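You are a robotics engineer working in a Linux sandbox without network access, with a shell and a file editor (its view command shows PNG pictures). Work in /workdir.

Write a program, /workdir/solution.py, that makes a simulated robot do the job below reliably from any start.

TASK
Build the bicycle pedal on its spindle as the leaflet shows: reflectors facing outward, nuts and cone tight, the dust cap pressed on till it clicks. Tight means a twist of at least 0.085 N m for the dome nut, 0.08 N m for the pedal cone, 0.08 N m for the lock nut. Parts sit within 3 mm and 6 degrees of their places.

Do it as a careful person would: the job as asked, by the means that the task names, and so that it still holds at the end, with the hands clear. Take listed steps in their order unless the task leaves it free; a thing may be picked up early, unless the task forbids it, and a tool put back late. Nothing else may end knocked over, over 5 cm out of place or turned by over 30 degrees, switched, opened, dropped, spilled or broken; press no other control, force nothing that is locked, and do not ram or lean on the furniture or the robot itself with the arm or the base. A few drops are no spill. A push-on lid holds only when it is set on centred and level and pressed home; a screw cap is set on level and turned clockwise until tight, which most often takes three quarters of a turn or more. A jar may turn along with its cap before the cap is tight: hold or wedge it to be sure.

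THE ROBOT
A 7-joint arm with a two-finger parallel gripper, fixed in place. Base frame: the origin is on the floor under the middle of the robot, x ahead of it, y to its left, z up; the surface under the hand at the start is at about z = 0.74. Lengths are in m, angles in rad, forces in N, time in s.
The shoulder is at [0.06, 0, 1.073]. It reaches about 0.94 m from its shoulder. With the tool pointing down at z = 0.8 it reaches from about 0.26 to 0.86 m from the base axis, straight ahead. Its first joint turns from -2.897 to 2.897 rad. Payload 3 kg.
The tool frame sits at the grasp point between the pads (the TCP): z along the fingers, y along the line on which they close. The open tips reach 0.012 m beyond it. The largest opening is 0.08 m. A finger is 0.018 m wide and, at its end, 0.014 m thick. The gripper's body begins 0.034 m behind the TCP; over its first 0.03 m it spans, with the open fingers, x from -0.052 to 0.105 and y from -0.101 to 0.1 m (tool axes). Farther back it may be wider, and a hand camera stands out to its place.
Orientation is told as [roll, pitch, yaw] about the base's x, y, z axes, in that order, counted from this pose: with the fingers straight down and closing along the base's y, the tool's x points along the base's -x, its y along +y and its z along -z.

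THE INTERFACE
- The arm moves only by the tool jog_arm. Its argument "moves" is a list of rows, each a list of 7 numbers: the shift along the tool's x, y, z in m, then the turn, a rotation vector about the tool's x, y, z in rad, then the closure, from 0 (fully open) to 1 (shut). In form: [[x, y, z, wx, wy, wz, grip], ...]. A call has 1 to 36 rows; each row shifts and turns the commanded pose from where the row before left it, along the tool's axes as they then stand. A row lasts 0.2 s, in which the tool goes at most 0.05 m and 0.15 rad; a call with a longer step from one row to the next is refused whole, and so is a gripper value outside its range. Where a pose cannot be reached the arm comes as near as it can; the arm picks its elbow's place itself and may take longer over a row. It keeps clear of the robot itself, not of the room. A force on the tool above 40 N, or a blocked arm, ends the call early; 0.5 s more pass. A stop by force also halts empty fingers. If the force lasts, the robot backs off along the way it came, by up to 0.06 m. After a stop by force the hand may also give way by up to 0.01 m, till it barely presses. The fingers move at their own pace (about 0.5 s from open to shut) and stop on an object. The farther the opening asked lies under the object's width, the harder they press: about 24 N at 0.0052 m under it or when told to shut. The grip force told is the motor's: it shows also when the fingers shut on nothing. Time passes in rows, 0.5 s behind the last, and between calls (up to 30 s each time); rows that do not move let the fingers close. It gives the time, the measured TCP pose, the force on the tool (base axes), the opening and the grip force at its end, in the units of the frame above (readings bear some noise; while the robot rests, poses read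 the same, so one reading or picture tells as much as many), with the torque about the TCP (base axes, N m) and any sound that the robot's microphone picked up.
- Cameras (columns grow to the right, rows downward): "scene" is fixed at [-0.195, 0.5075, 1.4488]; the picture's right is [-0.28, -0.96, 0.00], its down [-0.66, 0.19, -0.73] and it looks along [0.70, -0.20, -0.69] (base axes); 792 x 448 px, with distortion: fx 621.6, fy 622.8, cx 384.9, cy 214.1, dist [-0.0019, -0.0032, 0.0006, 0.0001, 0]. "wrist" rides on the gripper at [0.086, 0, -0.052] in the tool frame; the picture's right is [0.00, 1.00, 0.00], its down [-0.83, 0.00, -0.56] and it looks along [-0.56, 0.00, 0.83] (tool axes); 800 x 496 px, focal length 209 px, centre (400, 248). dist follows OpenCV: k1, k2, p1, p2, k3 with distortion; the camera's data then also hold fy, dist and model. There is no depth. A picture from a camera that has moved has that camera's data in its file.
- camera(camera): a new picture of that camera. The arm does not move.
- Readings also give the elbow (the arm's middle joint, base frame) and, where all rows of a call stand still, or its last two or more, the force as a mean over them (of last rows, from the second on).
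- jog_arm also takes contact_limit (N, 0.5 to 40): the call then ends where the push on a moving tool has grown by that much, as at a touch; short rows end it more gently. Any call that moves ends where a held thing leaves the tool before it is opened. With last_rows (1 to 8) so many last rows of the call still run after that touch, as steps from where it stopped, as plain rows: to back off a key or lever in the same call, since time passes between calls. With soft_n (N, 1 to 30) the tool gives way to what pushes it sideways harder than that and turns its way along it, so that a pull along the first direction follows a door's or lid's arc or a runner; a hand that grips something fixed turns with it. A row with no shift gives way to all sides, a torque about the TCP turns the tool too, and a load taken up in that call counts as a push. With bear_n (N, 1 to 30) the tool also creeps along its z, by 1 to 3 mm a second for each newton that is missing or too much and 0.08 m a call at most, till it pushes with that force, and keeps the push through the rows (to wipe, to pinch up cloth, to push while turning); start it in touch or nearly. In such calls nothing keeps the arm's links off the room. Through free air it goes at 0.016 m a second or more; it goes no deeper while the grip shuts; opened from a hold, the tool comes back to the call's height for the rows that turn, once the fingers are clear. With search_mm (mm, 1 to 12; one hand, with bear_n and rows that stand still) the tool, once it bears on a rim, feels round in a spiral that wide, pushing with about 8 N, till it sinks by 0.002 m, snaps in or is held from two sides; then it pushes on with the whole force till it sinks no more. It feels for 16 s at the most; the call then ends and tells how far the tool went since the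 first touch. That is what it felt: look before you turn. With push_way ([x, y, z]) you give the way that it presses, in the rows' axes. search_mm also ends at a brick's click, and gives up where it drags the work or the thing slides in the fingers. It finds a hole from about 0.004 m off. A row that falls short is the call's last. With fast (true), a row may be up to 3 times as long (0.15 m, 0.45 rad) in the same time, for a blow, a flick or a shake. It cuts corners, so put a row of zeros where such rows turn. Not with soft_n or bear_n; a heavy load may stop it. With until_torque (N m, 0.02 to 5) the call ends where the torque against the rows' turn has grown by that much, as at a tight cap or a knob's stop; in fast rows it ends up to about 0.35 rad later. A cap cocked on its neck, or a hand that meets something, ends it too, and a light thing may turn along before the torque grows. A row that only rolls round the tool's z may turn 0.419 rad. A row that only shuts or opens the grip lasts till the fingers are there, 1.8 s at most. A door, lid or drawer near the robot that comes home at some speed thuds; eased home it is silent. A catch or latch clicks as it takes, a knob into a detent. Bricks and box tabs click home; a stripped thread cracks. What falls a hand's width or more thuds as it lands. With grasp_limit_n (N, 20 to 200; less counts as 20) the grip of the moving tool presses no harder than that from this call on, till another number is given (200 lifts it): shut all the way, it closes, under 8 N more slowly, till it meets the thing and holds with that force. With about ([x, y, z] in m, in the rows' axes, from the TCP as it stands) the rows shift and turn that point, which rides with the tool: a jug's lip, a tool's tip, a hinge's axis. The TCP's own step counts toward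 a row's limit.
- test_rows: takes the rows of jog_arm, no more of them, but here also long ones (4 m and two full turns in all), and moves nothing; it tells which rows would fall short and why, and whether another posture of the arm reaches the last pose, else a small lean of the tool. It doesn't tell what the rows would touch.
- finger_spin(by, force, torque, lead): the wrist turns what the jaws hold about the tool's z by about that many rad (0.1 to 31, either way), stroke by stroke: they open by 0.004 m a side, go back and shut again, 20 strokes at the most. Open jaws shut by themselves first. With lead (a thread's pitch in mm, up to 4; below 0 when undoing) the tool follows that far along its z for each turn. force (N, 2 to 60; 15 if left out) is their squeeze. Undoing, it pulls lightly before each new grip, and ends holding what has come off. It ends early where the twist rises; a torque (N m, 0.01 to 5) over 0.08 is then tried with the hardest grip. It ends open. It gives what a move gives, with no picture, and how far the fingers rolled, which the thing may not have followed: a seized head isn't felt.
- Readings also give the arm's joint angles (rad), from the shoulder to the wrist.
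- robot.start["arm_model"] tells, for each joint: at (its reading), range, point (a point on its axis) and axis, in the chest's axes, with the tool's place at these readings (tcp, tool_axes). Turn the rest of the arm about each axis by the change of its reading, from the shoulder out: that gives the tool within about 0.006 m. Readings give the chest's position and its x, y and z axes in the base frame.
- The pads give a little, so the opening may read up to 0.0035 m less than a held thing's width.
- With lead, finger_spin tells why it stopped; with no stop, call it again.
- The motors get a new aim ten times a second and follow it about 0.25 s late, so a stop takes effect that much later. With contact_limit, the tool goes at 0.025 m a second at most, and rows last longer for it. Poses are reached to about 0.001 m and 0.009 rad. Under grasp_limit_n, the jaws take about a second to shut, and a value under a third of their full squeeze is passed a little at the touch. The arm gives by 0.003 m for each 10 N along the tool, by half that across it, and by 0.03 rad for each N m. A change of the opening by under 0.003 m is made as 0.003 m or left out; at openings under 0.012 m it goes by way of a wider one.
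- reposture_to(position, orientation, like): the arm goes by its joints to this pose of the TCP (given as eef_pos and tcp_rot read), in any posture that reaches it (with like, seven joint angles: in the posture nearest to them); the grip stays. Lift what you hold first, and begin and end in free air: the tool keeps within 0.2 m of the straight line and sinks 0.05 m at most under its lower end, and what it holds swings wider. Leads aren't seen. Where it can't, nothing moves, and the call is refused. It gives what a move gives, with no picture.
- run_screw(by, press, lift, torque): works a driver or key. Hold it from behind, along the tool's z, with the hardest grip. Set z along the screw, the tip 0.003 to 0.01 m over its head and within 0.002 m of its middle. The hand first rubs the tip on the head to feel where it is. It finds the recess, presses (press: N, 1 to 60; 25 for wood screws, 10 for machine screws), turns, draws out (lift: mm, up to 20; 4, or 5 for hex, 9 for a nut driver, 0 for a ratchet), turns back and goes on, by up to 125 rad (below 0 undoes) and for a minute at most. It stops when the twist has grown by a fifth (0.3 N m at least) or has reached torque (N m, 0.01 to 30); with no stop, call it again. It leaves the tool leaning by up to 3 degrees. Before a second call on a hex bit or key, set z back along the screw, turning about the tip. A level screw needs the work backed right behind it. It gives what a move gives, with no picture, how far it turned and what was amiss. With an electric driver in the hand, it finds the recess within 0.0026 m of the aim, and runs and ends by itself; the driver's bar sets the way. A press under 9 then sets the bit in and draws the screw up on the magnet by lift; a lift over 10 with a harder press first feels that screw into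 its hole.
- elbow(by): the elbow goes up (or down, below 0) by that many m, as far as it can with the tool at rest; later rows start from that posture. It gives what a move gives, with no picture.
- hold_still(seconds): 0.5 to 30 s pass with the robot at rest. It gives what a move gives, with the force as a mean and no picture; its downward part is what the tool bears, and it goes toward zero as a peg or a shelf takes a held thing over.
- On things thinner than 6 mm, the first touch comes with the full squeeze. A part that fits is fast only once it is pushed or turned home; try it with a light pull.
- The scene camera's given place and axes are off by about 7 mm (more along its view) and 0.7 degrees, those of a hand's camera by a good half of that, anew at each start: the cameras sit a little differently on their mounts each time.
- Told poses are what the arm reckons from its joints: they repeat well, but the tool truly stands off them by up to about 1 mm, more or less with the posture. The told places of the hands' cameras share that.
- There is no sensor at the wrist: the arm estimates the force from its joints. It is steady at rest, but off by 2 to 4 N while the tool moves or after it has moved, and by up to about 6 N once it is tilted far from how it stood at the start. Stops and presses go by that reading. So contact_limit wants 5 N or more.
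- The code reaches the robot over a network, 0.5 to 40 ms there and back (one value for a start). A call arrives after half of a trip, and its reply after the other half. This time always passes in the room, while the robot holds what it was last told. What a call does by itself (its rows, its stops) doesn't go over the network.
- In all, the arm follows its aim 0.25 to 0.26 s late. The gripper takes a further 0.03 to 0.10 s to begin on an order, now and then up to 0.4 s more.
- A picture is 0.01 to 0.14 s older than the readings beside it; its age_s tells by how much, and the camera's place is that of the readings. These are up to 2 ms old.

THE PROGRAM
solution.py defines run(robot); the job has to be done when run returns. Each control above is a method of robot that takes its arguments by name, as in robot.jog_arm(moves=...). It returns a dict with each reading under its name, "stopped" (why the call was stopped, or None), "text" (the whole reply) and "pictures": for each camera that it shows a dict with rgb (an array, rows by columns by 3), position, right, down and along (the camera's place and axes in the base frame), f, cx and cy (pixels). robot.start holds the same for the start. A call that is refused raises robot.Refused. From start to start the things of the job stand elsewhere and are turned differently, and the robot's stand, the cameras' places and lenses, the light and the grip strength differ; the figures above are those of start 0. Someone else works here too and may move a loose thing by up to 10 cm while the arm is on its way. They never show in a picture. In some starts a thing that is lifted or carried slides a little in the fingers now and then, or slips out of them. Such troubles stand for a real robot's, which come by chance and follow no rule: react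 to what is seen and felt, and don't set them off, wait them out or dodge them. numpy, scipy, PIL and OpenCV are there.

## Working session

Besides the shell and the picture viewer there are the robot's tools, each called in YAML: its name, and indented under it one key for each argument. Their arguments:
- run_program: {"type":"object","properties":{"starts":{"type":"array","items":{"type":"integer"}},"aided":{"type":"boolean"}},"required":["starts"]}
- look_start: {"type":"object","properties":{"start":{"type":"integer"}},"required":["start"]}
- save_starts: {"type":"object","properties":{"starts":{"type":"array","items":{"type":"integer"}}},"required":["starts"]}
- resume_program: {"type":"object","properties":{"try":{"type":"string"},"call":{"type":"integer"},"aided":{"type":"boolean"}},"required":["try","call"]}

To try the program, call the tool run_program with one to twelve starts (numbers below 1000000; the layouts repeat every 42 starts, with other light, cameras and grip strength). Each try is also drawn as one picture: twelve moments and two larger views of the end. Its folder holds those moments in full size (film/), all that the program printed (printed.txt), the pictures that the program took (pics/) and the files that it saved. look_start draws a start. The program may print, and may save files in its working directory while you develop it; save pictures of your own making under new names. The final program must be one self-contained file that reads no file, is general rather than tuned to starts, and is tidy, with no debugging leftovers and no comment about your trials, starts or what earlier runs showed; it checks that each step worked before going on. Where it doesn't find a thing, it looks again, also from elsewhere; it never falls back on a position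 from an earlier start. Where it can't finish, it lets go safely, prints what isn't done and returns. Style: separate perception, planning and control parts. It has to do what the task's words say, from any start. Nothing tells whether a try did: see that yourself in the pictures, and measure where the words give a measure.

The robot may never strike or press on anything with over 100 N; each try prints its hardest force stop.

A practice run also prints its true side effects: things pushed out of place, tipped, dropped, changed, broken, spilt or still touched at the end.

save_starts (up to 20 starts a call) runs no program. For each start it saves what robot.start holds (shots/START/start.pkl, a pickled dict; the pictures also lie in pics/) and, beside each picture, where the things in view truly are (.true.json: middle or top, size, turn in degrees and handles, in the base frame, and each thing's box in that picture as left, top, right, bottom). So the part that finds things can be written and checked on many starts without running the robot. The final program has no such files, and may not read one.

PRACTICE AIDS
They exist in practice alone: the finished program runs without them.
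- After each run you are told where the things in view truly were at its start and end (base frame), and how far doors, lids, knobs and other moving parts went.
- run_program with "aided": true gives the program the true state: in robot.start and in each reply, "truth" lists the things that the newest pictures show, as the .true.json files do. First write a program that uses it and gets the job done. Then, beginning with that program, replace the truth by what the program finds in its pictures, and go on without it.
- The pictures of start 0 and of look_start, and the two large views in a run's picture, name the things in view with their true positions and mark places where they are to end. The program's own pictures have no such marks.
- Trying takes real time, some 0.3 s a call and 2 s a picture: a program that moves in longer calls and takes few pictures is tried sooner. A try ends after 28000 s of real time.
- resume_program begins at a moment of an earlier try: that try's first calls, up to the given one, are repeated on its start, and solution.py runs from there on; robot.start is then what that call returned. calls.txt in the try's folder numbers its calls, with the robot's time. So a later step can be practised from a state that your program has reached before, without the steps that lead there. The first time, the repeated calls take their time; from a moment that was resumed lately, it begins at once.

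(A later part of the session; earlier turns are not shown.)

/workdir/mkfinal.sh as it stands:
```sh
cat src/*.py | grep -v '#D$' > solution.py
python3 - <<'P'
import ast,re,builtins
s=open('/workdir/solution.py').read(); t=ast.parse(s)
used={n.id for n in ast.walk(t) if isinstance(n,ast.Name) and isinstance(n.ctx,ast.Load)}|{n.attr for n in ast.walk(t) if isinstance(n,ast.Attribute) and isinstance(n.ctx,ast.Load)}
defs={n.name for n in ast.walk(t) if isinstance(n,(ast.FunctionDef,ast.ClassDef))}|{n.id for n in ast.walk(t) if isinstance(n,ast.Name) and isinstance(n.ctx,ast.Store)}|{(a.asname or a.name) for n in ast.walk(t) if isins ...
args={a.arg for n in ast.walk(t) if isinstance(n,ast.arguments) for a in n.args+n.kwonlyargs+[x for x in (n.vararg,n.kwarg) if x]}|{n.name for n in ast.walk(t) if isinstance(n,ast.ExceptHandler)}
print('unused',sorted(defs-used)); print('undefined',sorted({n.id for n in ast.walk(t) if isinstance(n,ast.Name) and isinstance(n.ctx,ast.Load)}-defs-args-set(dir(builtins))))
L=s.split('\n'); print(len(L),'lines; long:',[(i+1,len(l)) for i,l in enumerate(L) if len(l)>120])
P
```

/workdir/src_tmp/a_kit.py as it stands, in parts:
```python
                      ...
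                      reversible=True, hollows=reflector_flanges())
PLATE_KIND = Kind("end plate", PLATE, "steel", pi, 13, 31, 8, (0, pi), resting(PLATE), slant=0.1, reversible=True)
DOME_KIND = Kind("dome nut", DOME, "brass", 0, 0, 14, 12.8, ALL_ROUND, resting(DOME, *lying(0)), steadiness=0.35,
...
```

```bash
cd /workdir; cat src/c_search.py | sed -n 230,502p; cat tmp/sb.sh; grep -n "^PLATE" -A6 src/a_geometry.py
```

```text
    return best_of(evidence.search(LEAFLET_PATTERN, pose[:3, 3], 45, yaw_of(pose) + np.arange(-2, 3) * 0.08, 4)
                   for pose, _ in rough[:3])[0]


def own_points(kind, pose):
    """Points that have a part's colour from wherever they are seen. Upright steel faces only mirror the table."""
    points = probes(kind.shape, pose, -99, -0.8, 400, tops_only=kind.colour == "steel")
    return points[norm(carry(inv(pose), points)[:, :2], axis=1) > kind.bore][:70]


@lru_cache
def part_pattern(kind, rest):
    pose = kind.rests[rest]
    return [(own_points(kind, pose), kind.colour, 1.0), (probes(kind.shape, pose, 2, 5), kind.colour, -1.0)]


def surroundings(shape, pose, margin=9.0):
    """Points on the table a margin outside a shape's footprint."""
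    footprint, ways = carry(pose, shape.skeleton)[:, :2], polygon(1, 32)
    return np.c_[footprint[(ways @ footprint.T).argmax(1)] + margin * ways, np.full(32, TABLE_Z)]


def lowest(shape, pose):
    return carry(pose, shape.skeleton)[:, 2].min()


def highest(shape, pose):
    return carry(pose, shape.skeleton)[:, 2].max()


def lookalikes(kind, pose):
    """The poses in which a part fills about the same room, beginning with the given one."""
    middle = shift(*kind.shape.middle)
    spins = QUARTERS[::1 if kind is TREAD_KIND else 2] if kind.period == 2 * pi else (0,)
    poses = [pose @ middle @ turn(z=spin) @ inv(middle) for spin in spins]
    poses += [overturned(kind, other) for other in poses if kind.two_ended]
    return [shift(z=lowest(kind.shape, pose) - lowest(kind.shape, other)) @ other for other in poses]


def overturned(kind, pose):
    return pose @ shift(*kind.shape.middle) @ turn(x=pi) @ shift(*-kind.shape.middle)


@lru_cache
def ways_down(kind):
    """The directions, in a part's own axes, that may point down when it rests on level ground."""
    rests = [*kind.rests, *(overturned(kind, rest) for rest in kind.rests if kind.reversible)]
    return np.array([-(pose @ turn(z=spin))[2, :3] for rest in rests for pose in lookalikes(kind, rest)
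                     for spin in np.arange(0, 2 * pi - 0.01, kind.period or 0.05)])


def laid_flat(kind, pose, things):
    """The nearest pose in which a part rests on level ground."""
    down, shape = -pose[2, :3], kind.shape
    way = ways_down(kind)[(ways_down(kind) @ down).argmax()]
    axis = np.cross(way, down)
    swing = axis * np.arctan2(norm(axis), way @ down) / max(norm(axis), 1e-9)
    flat = pose @ shift(*shape.middle) @ turn(*swing) @ shift(*-shape.middle)
    return shift(z=on_ground(carry(flat, [shape.middle]), things)[0, 2] - lowest(shape, flat)) @ flat


def hollowness(kind, pose, views, screens):
    """Above zero if the views show a part's hollows where they should be, below zero if they show plain faces.

    A hollow is darker than the face beside it, or much lighter where the table shows through it.
    """
    local, total, weight = np.reshape(kind.hollows, (-1, 3)), 0.0, 4.0
    for view in views if len(local) else ():
        pixels = view.project(carry(pose, local))
        shown = view.frames(pixels) & ~kind.shape.hides(local, carry(inv(pose), view.eye))
        shown &= ~view.blocked(carry(pose, local), screens)
        level = sum(cv2.remap(view.image, (pixels + offset)[None].astype(np.float32), None, cv2.INTER_LINEAR)[0].mean(1)
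                    for offset in polygon(0.7, 4)) + 10
        darker = (level[1::2] - level[::2]) / (level[1::2] + level[::2])
        distinct = shown[::2] * shown[1::2] * (norm(pixels[::2] - pixels[1::2], axis=1) / 4).clip(max=1)
        total += distinct @ (np.maximum(darker, -darker - 0.15).clip(0, 0.3) - 0.13)
        weight += distinct.sum()
    return 2 * total / weight


def settle(kind, guesses, views, screens, restarts=ROUND_ABOUT):
    """The pose of a resting part that the nearest views bear out best, and its agreement with them.

    A part that is thought to be upright has to look much better upside down before that is believed.
    """
    def bonus(pose):
        faith = 0.12 if tilt_of(guesses[0]) < 0.5 else 0.03
        return hollowness(kind, pose, views, screens) + faith * (pose[:3, 2] @ guesses[0][:3, 2] > 0)

    marks = carry(guesses[0], [kind.shape.middle * [1, 1, level] for level in ((1, 0.3, 1.7) if kind.tall else (1,))])
    views = [view for view in views if view.frames(view.project(marks[0]), 8) and not all(view.blocked(marks, screens))]
    views = sorted(views, key=lambda view: norm(view.eye - marks[0]))[:4]
    if not views:
        return guesses[0], 0.0
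    fit = partial(best_fit, kind.shape, views=views, things=screens, restarts=restarts, bonus=bonus,
                  pivot=shift(*kind.shape.middle))
    if abs(guesses[0][2, 2]) > 0.999:
        level = ON_TABLE * [1, 1, 1, 1, 1, 1 if kind.period else 1e-4]
        return fit(guesses, sigma=[5, 5, 0.02, 0.01, 0.01, 0.15] if kind is REFLECTOR_KIND else level)
    pose, score = fit(guesses, sigma=[20, 20, 1.0, 0.05, 0.05, 0.5])
    flat = laid_flat(kind, pose, screens)
    change = norm(carry(flat, kind.shape.skeleton) - carry(pose, kind.shape.skeleton), axis=1).max()
    if change > min(8, 0.6 * kind.shape.radius) or any(gap_between(kind.shape, flat, *thing) < -2 for thing in screens):
        return pose, score
    flat, flat_score = fit([flat], sigma=ON_TABLE)
    note('  flat %.2f free %.2f' % (flat_score, score))  #D
    return (flat, flat_score) if flat_score > score - 0.12 else (pose, score)


def search_near(evidence, kind, rest, seed):
    """Where a part's pattern fits best, resting in that way on the level of the seed; and its match."""
    period = kind.period if rest == 0 else 2 * pi
    footprint = norm(carry(kind.rests[rest], kind.shape.skeleton)[:, :2], axis=1).max()
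    yaws = np.arange(0, period - 0.01, pi / 12) if period else [0]
    return evidence.search(part_pattern(kind, rest), seed, 0.8 * footprint, yaws, 4)


def standing_sightings(evidence, kind, seeds, screens):
    """(pose, merit) of whatever may be a part of that kind, upright on the bare table."""
    for seed in seeds:
        pose, match = search_near(evidence, kind, 0, on_table(seed))
        around = surroundings(kind.shape, pose)
        covered = np.any([shape.distance(carry(inv(at), around + [0, 0, 2])) < 5 for shape, at in screens], axis=0)
        bare = np.maximum(evidence.ever("table", around[None])[0], covered).mean()
        if match > 0.2 and bare > 0.55:
            guesses = [guess for guess in lookalikes(kind, pose) if tilt_of(guess) < 1]
            pose, score = settle(kind, guesses, evidence.views, screens, ROUND_ABOUT[::3])
            yield pose, match + score - 0.6 * (1 - bare)


def find_parts(views, parts, centre, table, screens):
    """Gives each of the loose parts the best sighting of its kind, if there is a convincing one."""
    evidence, found = Evidence(views, screens), []
    for kind in dict.fromkeys(part.kind for part in parts if part.lost):
        seeds = evidence.patches(kind.colour, grid(on_table(centre) + [0, 0, 5], 520, 3), 0.1)
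        if len(seeds):
            bare = evidence.share("table", seeds[:, None] + np.c_[polygon(32, 16), [-5] * 16]).mean(1)
            seeds = seeds[(bare > 0.25) & (table.distance(seeds) < 0)]
        found += [(kind, *sighting) for sighting in standing_sightings(evidence, kind, seeds, screens)]
    taken = []
    for kind, pose, merit in sorted(found, key=lambda sighting: -sighting[2]):
        part = next((part for part in parts if part.lost and part.kind is kind), None)
        middle = carry(pose, kind.shape.middle)
        if merit > CONVINCING and part and all(shape.distance(carry(inv(at), middle)) > 4 for shape, at in taken):
            part.pose, part.lost = pose, False
            taken.append((kind.shape, pose))
            note('found', kind.name, ps(pose), '%.2f' % merit)  #D


def fresh_patches(evidence, earlier, kind, ground, table):
    """Places over a grid on the ground where a part's colour shows that was not there earlier, the surest first."""
    levels = [evidence.share(kind.colour, points) ** 2 * (1 - earlier.share(kind.colour, points))
              for points in (ground + [0, 0, 4], ground + [0, 0, 18])]
    level = np.max([blurred(level, kind.width / 12) - 1.5 * blurred(level, kind.width / 3) for level in levels], axis=0)
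    return peaks(ground, level * (table.distance(ground) < 5), 0.03)


def can_rest(kind, pose, things):
    """Whether a part could stay in a pose: about flat on the ground, or leaning on something and held up from below."""
    shape, flat = kind.shape, laid_flat(kind, pose, things)
    if norm(rotvec(inv(flat) @ pose)) < 0.35 and abs(lowest(shape, flat) - lowest(shape, pose)) < 6:
        return True
    gaps, sunk = (np.array([gap_between(shape, at, *thing) for thing in things]) for at in (pose, shift(z=-6) @ pose))
    height = lowest(shape, pose) - TABLE_Z
    return min(height, *gaps) > -4 and any(gaps < 6) and (height < 6 or any(sunk < gaps.clip(max=2) - 1.5))


def stray_sightings(evidence, earlier, kind, seeds, table, screens):
    """(pose, merit) of whatever may be a part of that kind, fallen anyhow. What was there earlier does not count."""
    def fresh(rest, pose, match):
        return match - max(0, earlier.match(part_pattern(kind, rest), pose[None])[0]), rest, pose

    def best_distinct(options):
        kept = []
        for match, rest, pose in sorted(options, key=lambda option: -option[0]):
            distinct = all(rest != other or norm((pose - at)[:2, 3]) > 8 for _, other, at in kept)
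            if distinct and match > 0.1 and table.distance(pose[:3, 3]) < 0:
                kept.append((match, rest, pose))
        return kept[:5]

    level = [fresh(rest, *search_near(evidence, kind, rest, seed)) for seed in seeds for rest in range(len(kind.rests))]
    leaning = [fresh(rest, *evidence.tumble(part_pattern(kind, rest), pose)) for _, rest, pose in level]
    for options, doubt in ((level, 0), (leaning, 0.12)):
        for match, rest, pose in best_distinct(options):
            spins = np.arange(6 if rest and kind.shape.radius < 30 else 1) * pi / 6
            guesses = [guess for spin in spins for guess in lookalikes(kind, pose @ turn(z=spin) @ kind.rests[rest])]
            pose, score = settle(kind, guesses, evidence.views, screens, ROUND_ABOUT[::3])
            note('  lead', kind.name, rest, doubt, carry(pose, kind.shape.middle).round(), 'tilt %.0f %.2f %.2f' % (np.degrees(tilt_of(pose)), match, score), can_rest(kind, pose, screens))  #D
            merit = match + score - doubt - 0.3 * (not can_rest(kind, pose, screens))
            yield overturned(kind, pose) if kind.reversible and pose[2, 2] < 0 else pose, merit


def stowed_sighting(part, tray, views, screens):
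    """The pose of a part if it is at its place in the tray, and the merit of that. A fair match there is no chance."""
    pose, score = settle(part.kind, [tray @ part.place], views, screens)
    merit = score + Evidence(views).match(part_pattern(part.kind, 0), pose[None])[0]
    return pose, merit + 0.4 * (merit > 0.7)


SEEN, SEATED, SHARP = 0.42, 0.6, 0.66           # of agreements; the last is the stand's in sharp pictures
LIKELY, CONVINCING, CERTAIN = 0.6, 0.85, 1.1    # of merits
FRAME_PLAY = np.array([0.7, 0.7, 0.3, 0.008, 0.008, 0.04])


def hold_at_rest(kind, pose, view, screens):
    """The pose, in the tool frame, of a part that the jaws have just closed on, centred and perhaps squared."""
    axis = kind.shape.middle * [0, 0, 1]
    centred = view.tool @ shift(y=-pinch(kind.shape, inv(view.tool) @ pose)[1]) @ inv(view.tool) @ pose
    guesses = [centred]
    if kind.period and abs(pose[2, 2]) > 0.95:
        askew = wrap(heading_of(view.tool) - yaw_of(pose), pi / 3 if kind is LOCK_NUT_KIND else pi / 2)
        guesses.append(centred @ turn(z=askew * np.sign(pose[2, 2])))
    axes = turn(z=heading_of(view.tool))[:3, :3]
    rocking = 0.02 if kind is REFLECTOR_KIND and pose[2, 2] > 0.95 else 0.002
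    sigma = [1.5, 0.3, 0.02, 0.005, rocking, 0.1 if kind.period else 1e-4]
    seen, score = best_fit(kind.shape, guesses, [view], sigma, screens, np.outer(np.arange(-5, 6), axes[:, 0]),
                           axes=axes, pivot=shift(*axis))
    seen = seen if score > 0.3 else guesses[-1]
    note('  at rest: off', (inv(view.tool) @ pose)[:2, 3].round(1), 'change', (inv(view.tool) @ (seen - centred))[:3, 3].round(2), np.degrees(rotvec(seen @ inv(centred))).round(1), '%.2f' % score)  #D
    return inv(view.tool) @ seen


def hold_in_flight(kind, hold, view, screens):
    """The hold anew: in the fingers a part may slide down, and a long one may swing between them."""
    long = kind.tall or kind is PLATE_KIND
    sigma = [0.15 + 2 * abs(view.tool[2, 0]), 0.15, 2.0, 0.005, 0.03 if long else 0.005, 0.04 if kind.period else 1e-4]
    guesses = [view.tool @ shift(z=4 + slide) @ turn(y=swing) @ shift(z=-4) @ hold
               for slide in np.arange(0, 9, 1.5) for swing in ((0, -0.1, 0.1) if long else (0,))]
    how = dict(things=screens, axes=view.tool[:3, :3], pivot=shift(*carry(inv(hold), [0, 0, 4])))
    kept = fit_pose(kind.shape, view.tool @ hold, [view], sigma, **how)
    seen, score = best_fit(kind.shape, guesses, [view], sigma, **how)
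    seen = seen if score > agreement(kind.shape, kept, [view], screens) + 0.04 else kept
    note('  in flight: change', (inv(view.tool) @ seen - hold)[:3, 3].round(2), np.degrees(rotvec(inv(view.tool) @ seen @ inv(hold))).round(1), '%.2f %.2f <- %.2f' % (score, agreement(kind.shape, kept, [view]), agreement(kind.shape, view.tool @ hold, [view])))  #D
    return inv(view.tool) @ seen


def colour_shares(evidence, colour, points, screens=()):
    """For each view, the share of those points that are in plain sight which have the colour."""
    shares = []
    for view, (sure, _, _) in zip(evidence.views, evidence.readings(colour, points[None])):
        free = ~view.blocked(points, screens)
        shares.append(sure[0] @ free / max(free.sum(), 5))
    return np.array(shares)


def fit_seated_reflector(seat, evidence):
    """Little of a reflector shows in its slot, so the colour over the slot tells how high it stands."""
    top = np.array([[x, y, 57.5] for x in (0, 1.5, 3) for y in (-3, 0, 3)])
    shares = np.array([colour_shares(evidence, "orange", carry(seat, top + [0, 0, rise])) for rise in range(30)])
    note('  orange', shares[0].round(2), np.round(shares.min(1)[:14:2], 2))  #D
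    rise = max(0, np.argmax(np.r_[shares.min(1), 0] < 0.5) - 9)
    return seat @ shift(z=rise), 1.3 * np.sqrt(np.sort(shares[0])[-2:].prod())


def fit_seated(kind, seat, views, screens):
    """The pose of a part that is in its seat, or askew or stuck over it; and how surely it is there (0 to 1)."""
    def colouring(pose):
        return colour_shares(evidence, kind.colour, carry(pose, points), screens)

    evidence, points = Evidence(views), own_points(kind, np.eye(4))
    if kind is REFLECTOR_KIND:
        return fit_seated_reflector(seat, evidence)
    if kind is RACE_KIND:       # the next part takes it along, so anywhere well down the spindle will do
        rises = np.arange(0, TABLE_Z + SPINDLE_TIP - seat[2, 3] - 15, 3)
        return seat, min(1, 4 * max(colouring(seat @ shift(z=rise)).min() for rise in rises))
    spins = {TREAD_KIND: np.arange(-4, 5) * 0.14, LOCK_NUT_KIND: np.arange(4) * pi / 12}.get(kind, (0,))
    sigma = [0.4, 0.4, 1.0, 0.005, 0.005, 0.08 if kind.period else 1e-4]
    fit = partial(best_fit, kind.shape, views=views, sigma=sigma, things=screens)
    down = fit([seat @ turn(z=spin) for spin in spins])
    stuck = fit([seat @ upright(0, 0, rise, spin) for rise in np.arange(2, 13, 2) for spin in spins[::2]])
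    pose, score = stuck if stuck[1] > down[1] + 0.05 else down
    note('  edges %.2f %.2f' % (down[1], stuck[1]), colouring(pose).round(2))  #D
    return pose, (score + min(1, colouring(pose).mean() / 0.7)) / 2
# sb.sh out src kinds [patch]
o=$1; shift; s=$1; k=$2; shift; shift
python3 tmp/sb.py $s "$k" 0/2 "$@" > tmp/sb_a.txt 2>&1 & python3 tmp/sb.py $s "$k" 1/2 "$@" > tmp/sb_b.txt 2>&1; wait
sort -n tmp/sb_a.txt tmp/sb_b.txt > tmp/sb_$o.txt
```

```bash
cd /workdir; grep -n "PLATE" src/a_geometry.py; sed -n 1,60p tmp/sb.py; rm -rf src_tmp2; cp -r src src_tmp2; sed -i 's/resting(PLATE), slant=0.1, reversible=True)/resting(PLATE, turn(x=pi \/ 2)), slant=0.1,\n                  reversible=True)/' src_tmp2/a_kit.py; grep -n "PLATE_KIND =" -A1 src_tmp2/a_kit.py; (time sh tmp/sb.sh p0 src "end plate") 2>&1 | tail -3; (time sh tmp/sb.sh p1 src_tmp2 "end plate") 2>&1 | tail -3; paste -d'\n' tmp/sb_p0.txt tmp/sb_p1.txt | cut -c1-170
```

```text
288:STAND, PLATE, FRAME, TREAD, REFLECTOR = stand_shape(), plate_shape(), frame_shape(), tread_shape(), reflector_shape()
# sighting benchmark over aided runs. usage: sb.py srcdir kinds part/parts [patch.py]
import sys
exec(open('/workdir/tmp/lib3.py').read().replace("exec(open('/workdir/tmp/lib2.py').read())",""),globals()) if False else None
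src=sys.argv[1] if len(sys.argv)>1 and sys.argv[1].startswith('src') else 'src'
exec(open('/workdir/tmp/lib.py').read().replace('/workdir/src/','/workdir/'+src+'/'))
exec(open('/workdir/tmp/lib2.py').read().split('\n',1)[1]); exec(open('/workdir/tmp/lib3.py').read().split('\n',1)[1])
import time; cv2.setNumThreads(1)
TN={'pedal ball race':RACE_KIND,'pedal frame':FRAME_KIND,'rubber tread':TREAD_KIND,'pedal reflector':REFLECTOR_KIND,'end plate':PLATE_KIND,'dome nut':DOME_KIND,'pedal cone':CONE_KIND,'lock nut':LOCK_NUT_KIND,'dust cap':CAP_KIND}
def cases(kinds):
    out=[]
    for d in sorted(glob.glob('/workdir/runs/0*')):
        run=d.split('/')[-1]
        if not '033'<=run[:3] or run[:3] in ('038','039','040','041') or not glob.glob(d+'/shots.pkl'): continue
        L=log(run); steps=0; n=0; cur=[]
        for l in L.split('\n'):
            m=re.search(r'camera wrist shot (\d+)',l)
            if m: cur.append(int(m[1]))
            if l.startswith('# STEP'): steps+=1; n=0
            if 'accept' in l: n=0
            m=re.search(r'SIGHTING (.*?) \[(.*?)\]',l)
            if m and (not kinds or m[1] in kinds):
                n+=1
                if n<=3: out.append((run,KINDS[m[1]],cur[-3:],arr(m[2]),max(steps-1,0)))
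    return out
@lru_cache(1)
def base(run): return shop_of(run)
def setup(case):
    run,kind,ids,place,done=case; shop,S=base(run); shop=__import__('copy').copy(shop)
    T={}
    for i in ids:
        for t in S[i]['truth'] or (): T[(t['name'],tuple(np.round(np.array(t['centre'])*200)))]=t
    T=list(T.values()); C=lambda t:1000*np.array(t['centre'])
    for t in T:
        if t['name']=='pedal parts board':
            tr=upright(*C(t)[:2],740,D(t['yaw']))@shift(-30,-29.65)
            if norm((tr-shop.tray)[:2,3])>4: shop.tray=tr
    home=[Part(k,shop.tray@p,p,stowed=True) for k,p in TRAY_PLACES]+shop.parts[5:]
    steps=leaflet_steps(); parts=[]
    for st in steps[:done]:
        st.part=Part(st.kind,(shop.stand if st.carrier is None else st.carrier.part.pose)@st.seat,fitted=True); parts.append(st.part)
    lost=[]
    for t in T:
        k=TN.get(t['name'])
        if k is None or any(p.kind is k and norm(carry(p.pose,k.shape.middle)-C(t))<8 for p in parts): continue
        h=[p for p in home if p.kind is k and norm(carry(p.pose,k.shape.middle)-C(t))<4]
        if h: parts.append(h[0])
        elif k is kind: lost.append(t)
        elif t['tilt']==0: parts.append(Part(k,upright(*C(t),D(t['yaw']))@shift(*-k.shape.middle)))
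    shop.parts=parts; part=Part(kind,shift(*place),lost=True)
    clar=min(1,float(re.search(r'cal (\d\.\d+)',log(run))[1])/SHARP); vs=[view(S[i]) for i in ids]
    for v in vs: v.clarity=clar
    return shop,part,vs,place,[t for t in lost if norm((C(t)-place)[:2])<150]
def test(n,case):
    shop,part,vs,place,lost=setup(case); k=part.kind; t0=time.time(); NOTES.clear()
    seeds,ev=shop.leads(part,vs,place,130)
    R=sorted(stray_sightings(ev,shop.background,k,seeds[:8],shop.table,shop.obstacles()),key=lambda r:-r[1])
    err=lambda p:min([norm(carry(p,k.shape.middle)-1000*np.array(t['centre'])) for t in lost],default=999)
    near=[r for r in R if err(r[0])<22]; far=[r for r in R if err(r[0])>=22]
    s='%d %s %s '%(n,case[0].replace('_start','/'),k.name[-4:])
    if lost: s+='z%d t%d '%(1000*lost[0]['centre'][2]-740,lost[0]['tilt'])+('T %.2f e%.1f t%.0f'%(near[0][1],err(near[0][0]),np.degrees(tilt_of(near[0][0]))) if near else 'MISSED')
74:PLATE_KIND = Kind("end plate", PLATE, "steel", pi, 13, 31, 8, (0, pi), resting(PLATE, turn(x=pi / 2)), slant=0.1,
75-                  reversible=True)
real	0m16.954s
user	0m29.301s
sys	0m0.416s
real	0m37.139s
user	1m2.026s
sys	0m0.379s
0 034/29 late  | F 0.15
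0 034/29 late  | F 0.82
1 034/31 late  | F 0.31
1 034/31 late  | F 1.17
2 035/24 late  | F 0.12
2 035/24 late  | F 0.37
3 035/24 late  | F -0.25
3 035/24 late  | F 0.50
4 035/32 late  | F 0.86
4 035/32 late  | F 0.97
5 037/43 late z18 t22 T 1.22 e1.3 t22 | F 0.34
5 037/43 late z18 t22 T 1.22 e1.3 t22 | F 0.34
6 042/89 late z19 t26 T 1.35 e1.4 t27 | F 0.69
6 042/89 late z19 t26 T 1.35 e1.4 t27 | F 0.69
7 042/89 late z25 t90 T 0.25 e20.9 t65 | F 0.32
7 042/89 late z25 t90 T 1.49 e10.1 t63 | F 0.32
8 042/89 late  | F 1.02
8 042/89 late  | F 1.62
9 042/89 late  | F 0.00
9 042/89 late  | F 0.00
10 042/89 late z25 t90 T 0.50 e19.8 t37 | F 0.14
10 042/89 late z25 t90 T 1.52 e1.0 t89 | F 0.14
11 042/89 late  | F 0.00
11 042/89 late  | F 0.00
12 042/89 late  | F 0.00
12 042/89 late  | F 0.00
13 042/90 late z24 t0 MISSED | F 0.38
13 042/90 late z24 t0 T 1.30 e17.2 t88 | F 0.38
14 042/90 late z24 t0 T 0.71 e12.0 t57 | F 0.11
14 042/90 late z24 t0 T 0.71 e12.0 t57 | F 0.47
15 042/90 late  | F 0.00
15 042/90 late  | F 0.00
16 042/91 late  | F 0.23
16 042/91 late  | F 0.97
```

```bash
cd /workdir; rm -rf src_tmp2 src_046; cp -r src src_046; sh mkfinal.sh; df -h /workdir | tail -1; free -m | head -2
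```

```text
unused ['_', '__init__', '__str__', 'run']
undefined []
2536 lines; long: []
/dev/vda        252G   11G   71G  14% /
               total        used        free      shared  buff/cache   available
Mem:            3984         409        3414          13         421        3575
```

run_program:
  starts: [1037,1038,1039,1040,1041,1042,1043,1044,1045,1046]
  aided: false

```text
start 1037: the program ran to its end; ended at 1684 s after 677 calls; force stops 0; side effects: none; picture: runs/046_start1037/film.png
truly, at the start (base frame, m): pedal ball race middle [0.466, 0.392, 0.762], turned -39.0 degrees; pedal ball race middle [0.5, 0.445, 0.762], turned -39.0 degrees; pedal frame middle [0.094, 0.639, 0.782], turned -46.0 degrees; rubber tread middle [0.222, 0.555, 0.774], turned 145.0 degrees; pedal reflector middle [0.407, 0.521, 0.779], turned 141.0 degrees; rubber tread middle [0.322, 0.765, 0.774], turned 161.0 degrees; pedal reflector middle [0.446, 0.489, 0.779], turned -39.0 degrees; end plate middle [0.393, 0.448, 0.764], turned -39.0 degrees; dome nut middle [0.358, 0.624, 0.747], turned -146.0 degrees; dome nut middle [0.221, 0.619, 0.747], turned -42.0 degrees; pedal cone middle [0.524, 0.53, 0.745], turned -21.0 degrees; lock nut middle [0.594, 0.472, 0.744], turned 134.0 degrees; dust cap middle [0.117, 0.505, 0.757], turned 43.0 degrees
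truly, at the end (base frame, m): pedal frame middle [0.289, 0.572, 0.821], turned -44.0 degrees; rubber tread middle [0.31, 0.551, 0.816], turned -45.0 degrees; pedal reflector middle [0.261, 0.598, 0.819], turned 137.0 degrees; rubber tread middle [0.268, 0.592, 0.816], turned 137.0 degrees; end plate middle [0.289, 0.571, 0.852], turned -45.0 degrees; dome nut middle [0.309, 0.552, 0.861], turned 161.0 degrees; dome nut middle [0.268, 0.591, 0.861], turned 159.0 degrees; dust cap middle [0.289, 0.572, 0.872], turned 13.0 degrees; pedal parts board middle [0.436, 0.453, 0.753], turned -39.0 degrees; pedal leaflet middle [0.509, 0.816, 0.873], turned -37.0 degrees
Setback: the tread is not in its place.
Setback: the dome nut is not in its place.
The pedal is built.

start 1038: the program ran to its end; ended at 1480 s after 577 calls; force stops 0; side effects: none; picture: runs/046_start1038/film.png
truly, at the start (base frame, m): pedal ball race middle [0.475, 0.465, 0.762], turned -45.0 degrees; pedal ball race middle [0.515, 0.515, 0.762], turned -45.0 degrees; pedal frame middle [0.168, 0.738, 0.782], turned 23.0 degrees; rubber tread middle [0.177, 0.597, 0.774], turned -154.0 degrees; pedal reflector middle [0.43, 0.6, 0.779], turned 135.0 degrees; rubber tread middle [0.346, 0.662, 0.774], turned -167.0 degrees; pedal reflector middle [0.465, 0.564, 0.779], turned -45.0 degrees; end plate middle [0.409, 0.529, 0.764], turned -45.0 degrees; dome nut middle [0.37, 0.393, 0.747], turned -101.0 degrees; dome nut middle [0.277, 0.553, 0.747], turned -74.0 degrees; pedal cone middle [0.247, 0.493, 0.745], turned -22.0 degrees; lock nut middle [0.208, 0.692, 0.744], turned 48.0 degrees; dust cap middle [0.051, 0.8, 0.757], turned 140.0 degrees; pedal parts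 board middle [0.451, 0.529, 0.753], turned -45.0 degrees
truly, at the end (base frame, m): pedal frame middle [0.289, 0.642, 0.821], turned -46.0 degrees; rubber tread middle [0.309, 0.62, 0.816], turned -45.0 degrees; pedal reflector middle [0.316, 0.613, 0.819], turned -45.0 degrees; rubber tread middle [0.269, 0.663, 0.816], turned 137.0 degrees; end plate middle [0.289, 0.641, 0.852], turned -46.0 degrees; dome nut middle [0.27, 0.662, 0.861], turned -58.0 degrees; dome nut middle [0.308, 0.622, 0.861], turned -14.0 degrees; dust cap middle [0.289, 0.642, 0.872], turned 127.0 degrees; pedal leaflet middle [0.53, 0.793, 0.873], turned -35.0 degrees; pedal parts board middle [0.451, 0.529, 0.753], turned -45.0 degrees
The pedal is built.

start 1039: the program ran to its end; ended at 1567 s after 565 calls; force stops 0; side effects: none; picture: runs/046_start1039/film.png
truly, at the start (base frame, m): pedal ball race middle [0.458, 0.385, 0.762], turned -32.0 degrees; pedal ball race middle [0.485, 0.442, 0.762], turned -32.0 degrees; pedal frame middle [0.24, 0.741, 0.782], turned 146.0 degrees; rubber tread middle [0.116, 0.541, 0.774], turned 18.0 degrees; pedal reflector middle [0.383, 0.506, 0.779], turned 148.0 degrees; rubber tread middle [0.127, 0.732, 0.774], turned -64.0 degrees; pedal reflector middle [0.426, 0.479, 0.779], turned -32.0 degrees; end plate middle [0.379, 0.432, 0.764], turned -32.0 degrees; dome nut middle [0.259, 0.353, 0.747], turned -145.0 degrees; dome nut middle [0.179, 0.497, 0.747], turned 155.0 degrees; pedal cone middle [0.57, 0.48, 0.745], turned -118.0 degrees; lock nut middle [0.241, 0.474, 0.744], turned 77.0 degrees; dust cap middle [0.018, 0.597, 0.757], turned -75.0 degrees; pedal parts board middle [0.42, 0.442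, 0.753], turned -32.0 degrees
truly, at the end (base frame, m): pedal frame middle [0.289, 0.571, 0.821], turned 133.0 degrees; rubber tread middle [0.269, 0.592, 0.816], turned 135.0 degrees; rubber tread middle [0.309, 0.549, 0.816], turned -49.0 degrees; pedal reflector middle [0.315, 0.541, 0.819], turned -49.0 degrees; end plate middle [0.289, 0.571, 0.852], turned -46.0 degrees; dome nut middle [0.27, 0.591, 0.861], turned -103.0 degrees; dome nut middle [0.308, 0.551, 0.861], turned -158.0 degrees; dust cap middle [0.289, 0.571, 0.872], turned -92.0 degrees; pedal parts board middle [0.42, 0.442, 0.753], turned -32.0 degrees; pedal leaflet middle [0.493, 0.798, 0.873], turned -32.0 degrees
The pedal is built.

start 1040: the program ran to its end; ended at 1943 s after 925 calls; force stops 0; side effects: none; picture: runs/046_start1040/film.png
truly, at the start (base frame, m): pedal ball race middle [0.434, 0.282, 0.762], turned -63.0 degrees; pedal ball race middle [0.487, 0.318, 0.762], turned -63.0 degrees; pedal frame middle [-0.035, 0.606, 0.782], turned 114.0 degrees; rubber tread middle [0.177, 0.466, 0.774], turned -76.0 degrees; pedal reflector middle [0.432, 0.424, 0.779], turned 117.0 degrees; rubber tread middle [0.215, 0.374, 0.774], turned -56.0 degrees; pedal reflector middle [0.455, 0.38, 0.779], turned -63.0 degrees; end plate middle [0.39, 0.363, 0.764], turned -63.0 degrees; dome nut middle [0.182, 0.604, 0.747], turned -173.0 degrees; dome nut middle [0.12, 0.465, 0.747], turned -144.0 degrees; pedal cone middle [0.369, 0.182, 0.745], turned 154.0 degrees; lock nut middle [0.431, 0.6, 0.744], turned -144.0 degrees; dust cap middle [0.236, 0.686, 0.757], turned -118.0 degrees; pedal parts board middle [0.431, 0.35, 0.753], turned -63.0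 degrees
truly, at the end (base frame, m): pedal frame middle [0.289, 0.5, 0.821], turned 137.0 degrees; rubber tread middle [0.31, 0.48, 0.816], turned -45.0 degrees; rubber tread middle [0.267, 0.52, 0.816], turned 136.0 degrees; end plate middle [0.288, 0.5, 0.852], turned -43.0 degrees; dome nut middle [0.309, 0.481, 0.861], turned -165.0 degrees; dome nut middle [0.268, 0.52, 0.861], turned -135.0 degrees; dust cap middle [0.289, 0.5, 0.872], turned -130.0 degrees; pedal parts board middle [0.431, 0.35, 0.753], turned -63.0 degrees; pedal leaflet middle [0.56, 0.675, 0.873], turned -49.0 degrees
Setback: the tread sticks 82 mm over its seat.
Setback: the tread sticks 81 mm over its seat.
Setback: the cone is not where it was.
The pedal is built.

start 1041: the program ran to its end; ended at 1737 s after 682 calls; force stops 0; side effects: none; picture: runs/046_start1041/film.png
truly, at the start (base frame, m): pedal ball race middle [0.335, 0.43, 0.762], turned -56.0 degrees; pedal ball race middle [0.383, 0.471, 0.762], turned -56.0 degrees; pedal frame middle [0.244, 0.37, 0.782], turned -145.0 degrees; rubber tread middle [0.1, 0.505, 0.774], turned 117.0 degrees; pedal reflector middle [0.317, 0.571, 0.779], turned 124.0 degrees; rubber tread middle [0.292, 0.746, 0.774], turned 68.0 degrees; pedal reflector middle [0.344, 0.529, 0.779], turned -56.0 degrees; end plate middle [0.282, 0.505, 0.764], turned -56.0 degrees; dome nut middle [0.318, 0.781, 0.747], turned 63.0 degrees; dome nut middle [0.561, 0.559, 0.747], turned -89.0 degrees; pedal cone middle [0.464, 0.572, 0.745], turned -89.0 degrees; lock nut middle [0.146, 0.457, 0.744], turned 1.0 degrees; dust cap middle [0.086, 0.693, 0.757], turned 86.0 degrees; pedal parts board middle [0.324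, 0.497, 0.753], turned -56.0 degrees
truly, at the end (base frame, m): pedal frame middle [0.218, 0.642, 0.821], turned -44.0 degrees; rubber tread middle [0.197, 0.662, 0.816], turned 137.0 degrees; pedal reflector middle [0.19, 0.669, 0.819], turned 138.0 degrees; rubber tread middle [0.239, 0.622, 0.816], turned -43.0 degrees; end plate middle [0.218, 0.642, 0.852], turned -43.0 degrees; dome nut middle [0.198, 0.661, 0.861], turned 120.0 degrees; dome nut middle [0.238, 0.623, 0.861], turned -18.0 degrees; dust cap middle [0.218, 0.642, 0.872], turned 75.0 degrees; pedal parts board middle [0.324, 0.497, 0.753], turned -56.0 degrees; pedal leaflet middle [0.414, 0.918, 0.873], turned -39.0 degrees
Setback: the part has left the fingers.
Setback: the hand does not come down to the part.
Setback: the end plate is not where it was.
The pedal is built.

start 1042: the program ran to its end; ended at 1507 s after 563 calls; force stops 0; side effects: none; picture: runs/046_start1042/film.png
truly, at the start (base frame, m): pedal ball race middle [0.558, 0.304, 0.762], turned -38.0 degrees; pedal ball race middle [0.592, 0.358, 0.762], turned -38.0 degrees; pedal frame middle [0.226, 0.549, 0.782], turned 73.0 degrees; rubber tread middle [0.298, 0.475, 0.774], turned -45.0 degrees; pedal reflector middle [0.498, 0.432, 0.779], turned 142.0 degrees; rubber tread middle [0.151, 0.591, 0.774], turned 16.0 degrees; pedal reflector middle [0.537, 0.401, 0.779], turned -38.0 degrees; end plate middle [0.485, 0.359, 0.764], turned -38.0 degrees; dome nut middle [0.475, 0.572, 0.747], turned 62.0 degrees; dome nut middle [0.401, 0.641, 0.747], turned 41.0 degrees; pedal cone middle [0.395, 0.263, 0.745], turned -159.0 degrees; lock nut middle [0.446, 0.267, 0.744], turned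 -32.0 degrees; dust cap middle [0.298, 0.607, 0.757], turned 157.0 degrees; bell dome middle [0.812, 0.076, 0.754], turned -45.0 degrees
truly, at the end (base frame, m): pedal frame middle [0.359, 0.501, 0.821], turned 136.0 degrees; rubber tread middle [0.381, 0.481, 0.816], turned -40.0 degrees; pedal reflector middle [0.331, 0.528, 0.819], turned 137.0 degrees; rubber tread middle [0.338, 0.521, 0.816], turned 137.0 degrees; end plate middle [0.359, 0.5, 0.852], turned -44.0 degrees; dome nut middle [0.339, 0.52, 0.861], turned 128.0 degrees; dome nut middle [0.379, 0.481, 0.861], turned -7.0 degrees; dust cap middle [0.359, 0.501, 0.872], turned 115.0 degrees; pedal parts board middle [0.527, 0.364, 0.753], turned -38.0 degrees; pedal leaflet middle [0.531, 0.824, 0.873], turned -44.0 degrees
The pedal is built.

start 1043: the program ran to its end; ended at 1648 s after 618 calls; force stops 0; side effects: none; picture: runs/046_start1043/film.png
truly, at the start (base frame, m): pedal ball race middle [0.595, 0.045, 0.762], turned -95.0 degrees; pedal ball race middle [0.659, 0.047, 0.762], turned -95.0 degrees; pedal frame middle [0.547, 0.409, 0.782], turned 125.0 degrees; rubber tread middle [0.7, 0.582, 0.774], turned -88.0 degrees; pedal reflector middle [0.67, 0.166, 0.779], turned 85.0 degrees; rubber tread middle [0.455, 0.652, 0.774], turned 21.0 degrees; pedal reflector middle [0.665, 0.116, 0.779], turned -95.0 degrees; end plate middle [0.602, 0.137, 0.764], turned -95.0 degrees; dome nut middle [0.433, 0.144, 0.747], turned 172.0 degrees; dome nut middle [0.497, 0.095, 0.747], turned 175.0 degrees; pedal cone middle [0.438, 0.303, 0.745], turned 42.0 degrees; lock nut middle [0.659, 0.323, 0.744], turned -73.0 degrees; dust cap middle [0.651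, 0.465, 0.757], turned 76.0 degrees; pedal parts board middle [0.629, 0.105, 0.753], turned -95.0 degrees
truly, at the end (base frame, m): pedal frame middle [0.608, 0.3, 0.821], turned 91.0 degrees; rubber tread middle [0.609, 0.271, 0.816], turned -87.0 degrees; rubber tread middle [0.607, 0.33, 0.816], turned 93.0 degrees; end plate middle [0.608, 0.3, 0.852], turned -88.0 degrees; dome nut middle [0.608, 0.328, 0.861], turned -174.0 degrees; dome nut middle [0.609, 0.272, 0.861], turned -131.0 degrees; dust cap middle [0.608, 0.3, 0.872], turned 109.0 degrees; pedal leaflet middle [0.823, 0.29, 0.873], turned -91.0 degrees; pedal parts board middle [0.629, 0.104, 0.753], turned -95.0 degrees
The pedal is built.

start 1044: the program ran to its end; ended at 1836 s after 783 calls; force stops 1, the hardest at 40 N; side effects: hub leaflet was pushed out of place; picture: runs/046_start1044/film.png
truly, at the start (base frame, m): pedal ball race middle [0.641, 0.427, 0.762], turned 30.0 degrees; pedal ball race middle [0.604, 0.478, 0.762], turned 30.0 degrees; pedal frame middle [0.163, 0.308, 0.782], turned 148.0 degrees; rubber tread middle [0.408, 0.537, 0.774], turned 15.0 degrees; pedal reflector middle [0.5, 0.417, 0.779], turned -150.0 degrees; rubber tread middle [0.373, 0.342, 0.774], turned -171.0 degrees; pedal reflector middle [0.543, 0.442, 0.779], turned 30.0 degrees; end plate middle [0.563, 0.379, 0.764], turned 30.0 degrees; dome nut middle [0.582, 0.279, 0.747], turned -108.0 degrees; dome nut middle [0.374, 0.385, 0.747], turned 85.0 degrees; pedal cone middle [0.305, 0.454, 0.745], turned 99.0 degrees; lock nut middle [0.514, 0.289, 0.744], turned -165.0 degrees; dust cap middle [0.319, 0.511, 0.757], turned -43.0 degrees; snap ring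 middle [0.023, 0.498, 0.762], turned 0.0 degrees; hub ball race middle [0.02, 0.435, 0.762], turned 0.0 degrees; sprocket middle [-0.06, 0.468, 0.762], turned 10.0 degrees
truly, at the end (base frame, m): pedal frame middle [0.4, 0.458, 0.821], turned 179.0 degrees; rubber tread middle [0.429, 0.458, 0.816], turned 1.0 degrees; rubber tread middle [0.371, 0.459, 0.816], turned 178.0 degrees; pedal reflector middle [0.439, 0.458, 0.819], turned 1.0 degrees; end plate middle [0.4, 0.458, 0.852], turned 179.0 degrees; dome nut middle [0.372, 0.459, 0.861], turned -19.0 degrees; dome nut middle [0.428, 0.458, 0.861], turned -179.0 degrees; dust cap middle [0.4, 0.458, 0.872], turned 36.0 degrees; pedal parts board middle [0.575, 0.421, 0.753], turned 30.0 degrees; pedal leaflet middle [0.465, 0.725, 0.873], turned 1.0 degrees
Setback: the part has left the fingers.
Setback: the arm was stopped: stopped in row 28: the force on the tool passed its limit at 40 N (the readings are from after the stop); the commanded pose is now the measured one.
Setback: the dust cap is not where it was.
Setback: the reflector is not where it was.
The pedal is built.

start 1045: the program ran to its end; ended at 1585 s after 622 calls; force stops 0; side effects: none; picture: runs/046_start1045/film.png
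truly, at the start (base frame, m): pedal ball race middle [0.516, 0.481, 0.762], turned -29.0 degrees; pedal ball race middle [0.541, 0.539, 0.762], turned -29.0 degrees; pedal frame middle [0.033, 0.713, 0.782], turned -168.0 degrees; rubber tread middle [0.16, 0.65, 0.774], turned 20.0 degrees; pedal reflector middle [0.437, 0.598, 0.779], turned 151.0 degrees; rubber tread middle [0.209, 0.563, 0.774], turned -106.0 degrees; pedal reflector middle [0.48, 0.574, 0.779], turned -29.0 degrees; end plate middle [0.435, 0.524, 0.764], turned -29.0 degrees; dome nut middle [0.338, 0.835, 0.747], turned -34.0 degrees; dome nut middle [0.278, 0.726, 0.747], turned 32.0 degrees; pedal cone middle [0.351, 0.697, 0.745], turned 21.0 degrees; lock nut middle [0.476, 0.734, 0.744], turned -62.0 degrees; dust cap middle [0.141, 0.57, 0.757], turned -121.0 degrees; bell dome middle [0.741, 0.218, 0.754], turned -45.0 degrees; pedal parts board middle [0.476, 0.536, 0.753], turned -29.0 degrees
truly, at the end (base frame, m): pedal frame middle [0.289, 0.642, 0.821], turned 135.0 degrees; rubber tread middle [0.268, 0.663, 0.816], turned 137.0 degrees; pedal reflector middle [0.261, 0.67, 0.819], turned 137.0 degrees; rubber tread middle [0.309, 0.621, 0.816], turned -47.0 degrees; end plate middle [0.289, 0.642, 0.852], turned -44.0 degrees; dome nut middle [0.269, 0.662, 0.861], turned 35.0 degrees; dome nut middle [0.309, 0.623, 0.861], turned -58.0 degrees; dust cap middle [0.289, 0.642, 0.872], turned -122.0 degrees; pedal parts board middle [0.476, 0.536, 0.753], turned -29.0 degrees; pedal leaflet middle [0.472, 0.952, 0.873], turned -49.0 degrees
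Setback: the dust cap is not in its place.
The pedal is built.

start 1046: the program ran to its end; ended at 1509 s after 566 calls; force stops 0; side effects: none; picture: runs/046_start1046/film.png
truly, at the start (base frame, m): pedal ball race middle [0.506, 0.409, 0.762], turned -42.0 degrees; pedal ball race middle [0.542, 0.461, 0.762], turned -42.0 degrees; pedal frame middle [0.197, 0.639, 0.782], turned 72.0 degrees; rubber tread middle [0.116, 0.598, 0.774], turned -1.0 degrees; pedal reflector middle [0.453, 0.541, 0.779], turned 138.0 degrees; rubber tread middle [0.367, 0.708, 0.774], turned 146.0 degrees; pedal reflector middle [0.49, 0.508, 0.779], turned -42.0 degrees; end plate middle [0.436, 0.469, 0.764], turned -42.0 degrees; dome nut middle [0.534, 0.562, 0.747], turned -81.0 degrees; dome nut middle [0.233, 0.503, 0.747], turned 36.0 degrees; pedal cone middle [0.339, 0.353, 0.745], turned 115.0 degrees; lock nut middle [0.431, 0.386, 0.744], turned 175.0 degrees; dust cap middle [0.311, 0.488, 0.757], turned 155.0 degrees
truly, at the end (base frame, m): pedal frame middle [0.324, 0.606, 0.821], turned 135.0 degrees; rubber tread middle [0.303, 0.627, 0.816], turned 138.0 degrees; pedal reflector middle [0.296, 0.633, 0.819], turned 138.0 degrees; rubber tread middle [0.345, 0.585, 0.816], turned -46.0 degrees; end plate middle [0.324, 0.606, 0.852], turned -44.0 degrees; dome nut middle [0.344, 0.586, 0.861], turned -15.0 degrees; dome nut middle [0.304, 0.626, 0.861], turned 64.0 degrees; dust cap middle [0.324, 0.606, 0.872], turned 155.0 degrees; pedal parts board middle [0.478, 0.471, 0.753], turned -42.0 degrees; pedal leaflet middle [0.593, 0.748, 0.873], turned -44.0 degrees
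The pedal is built.
```

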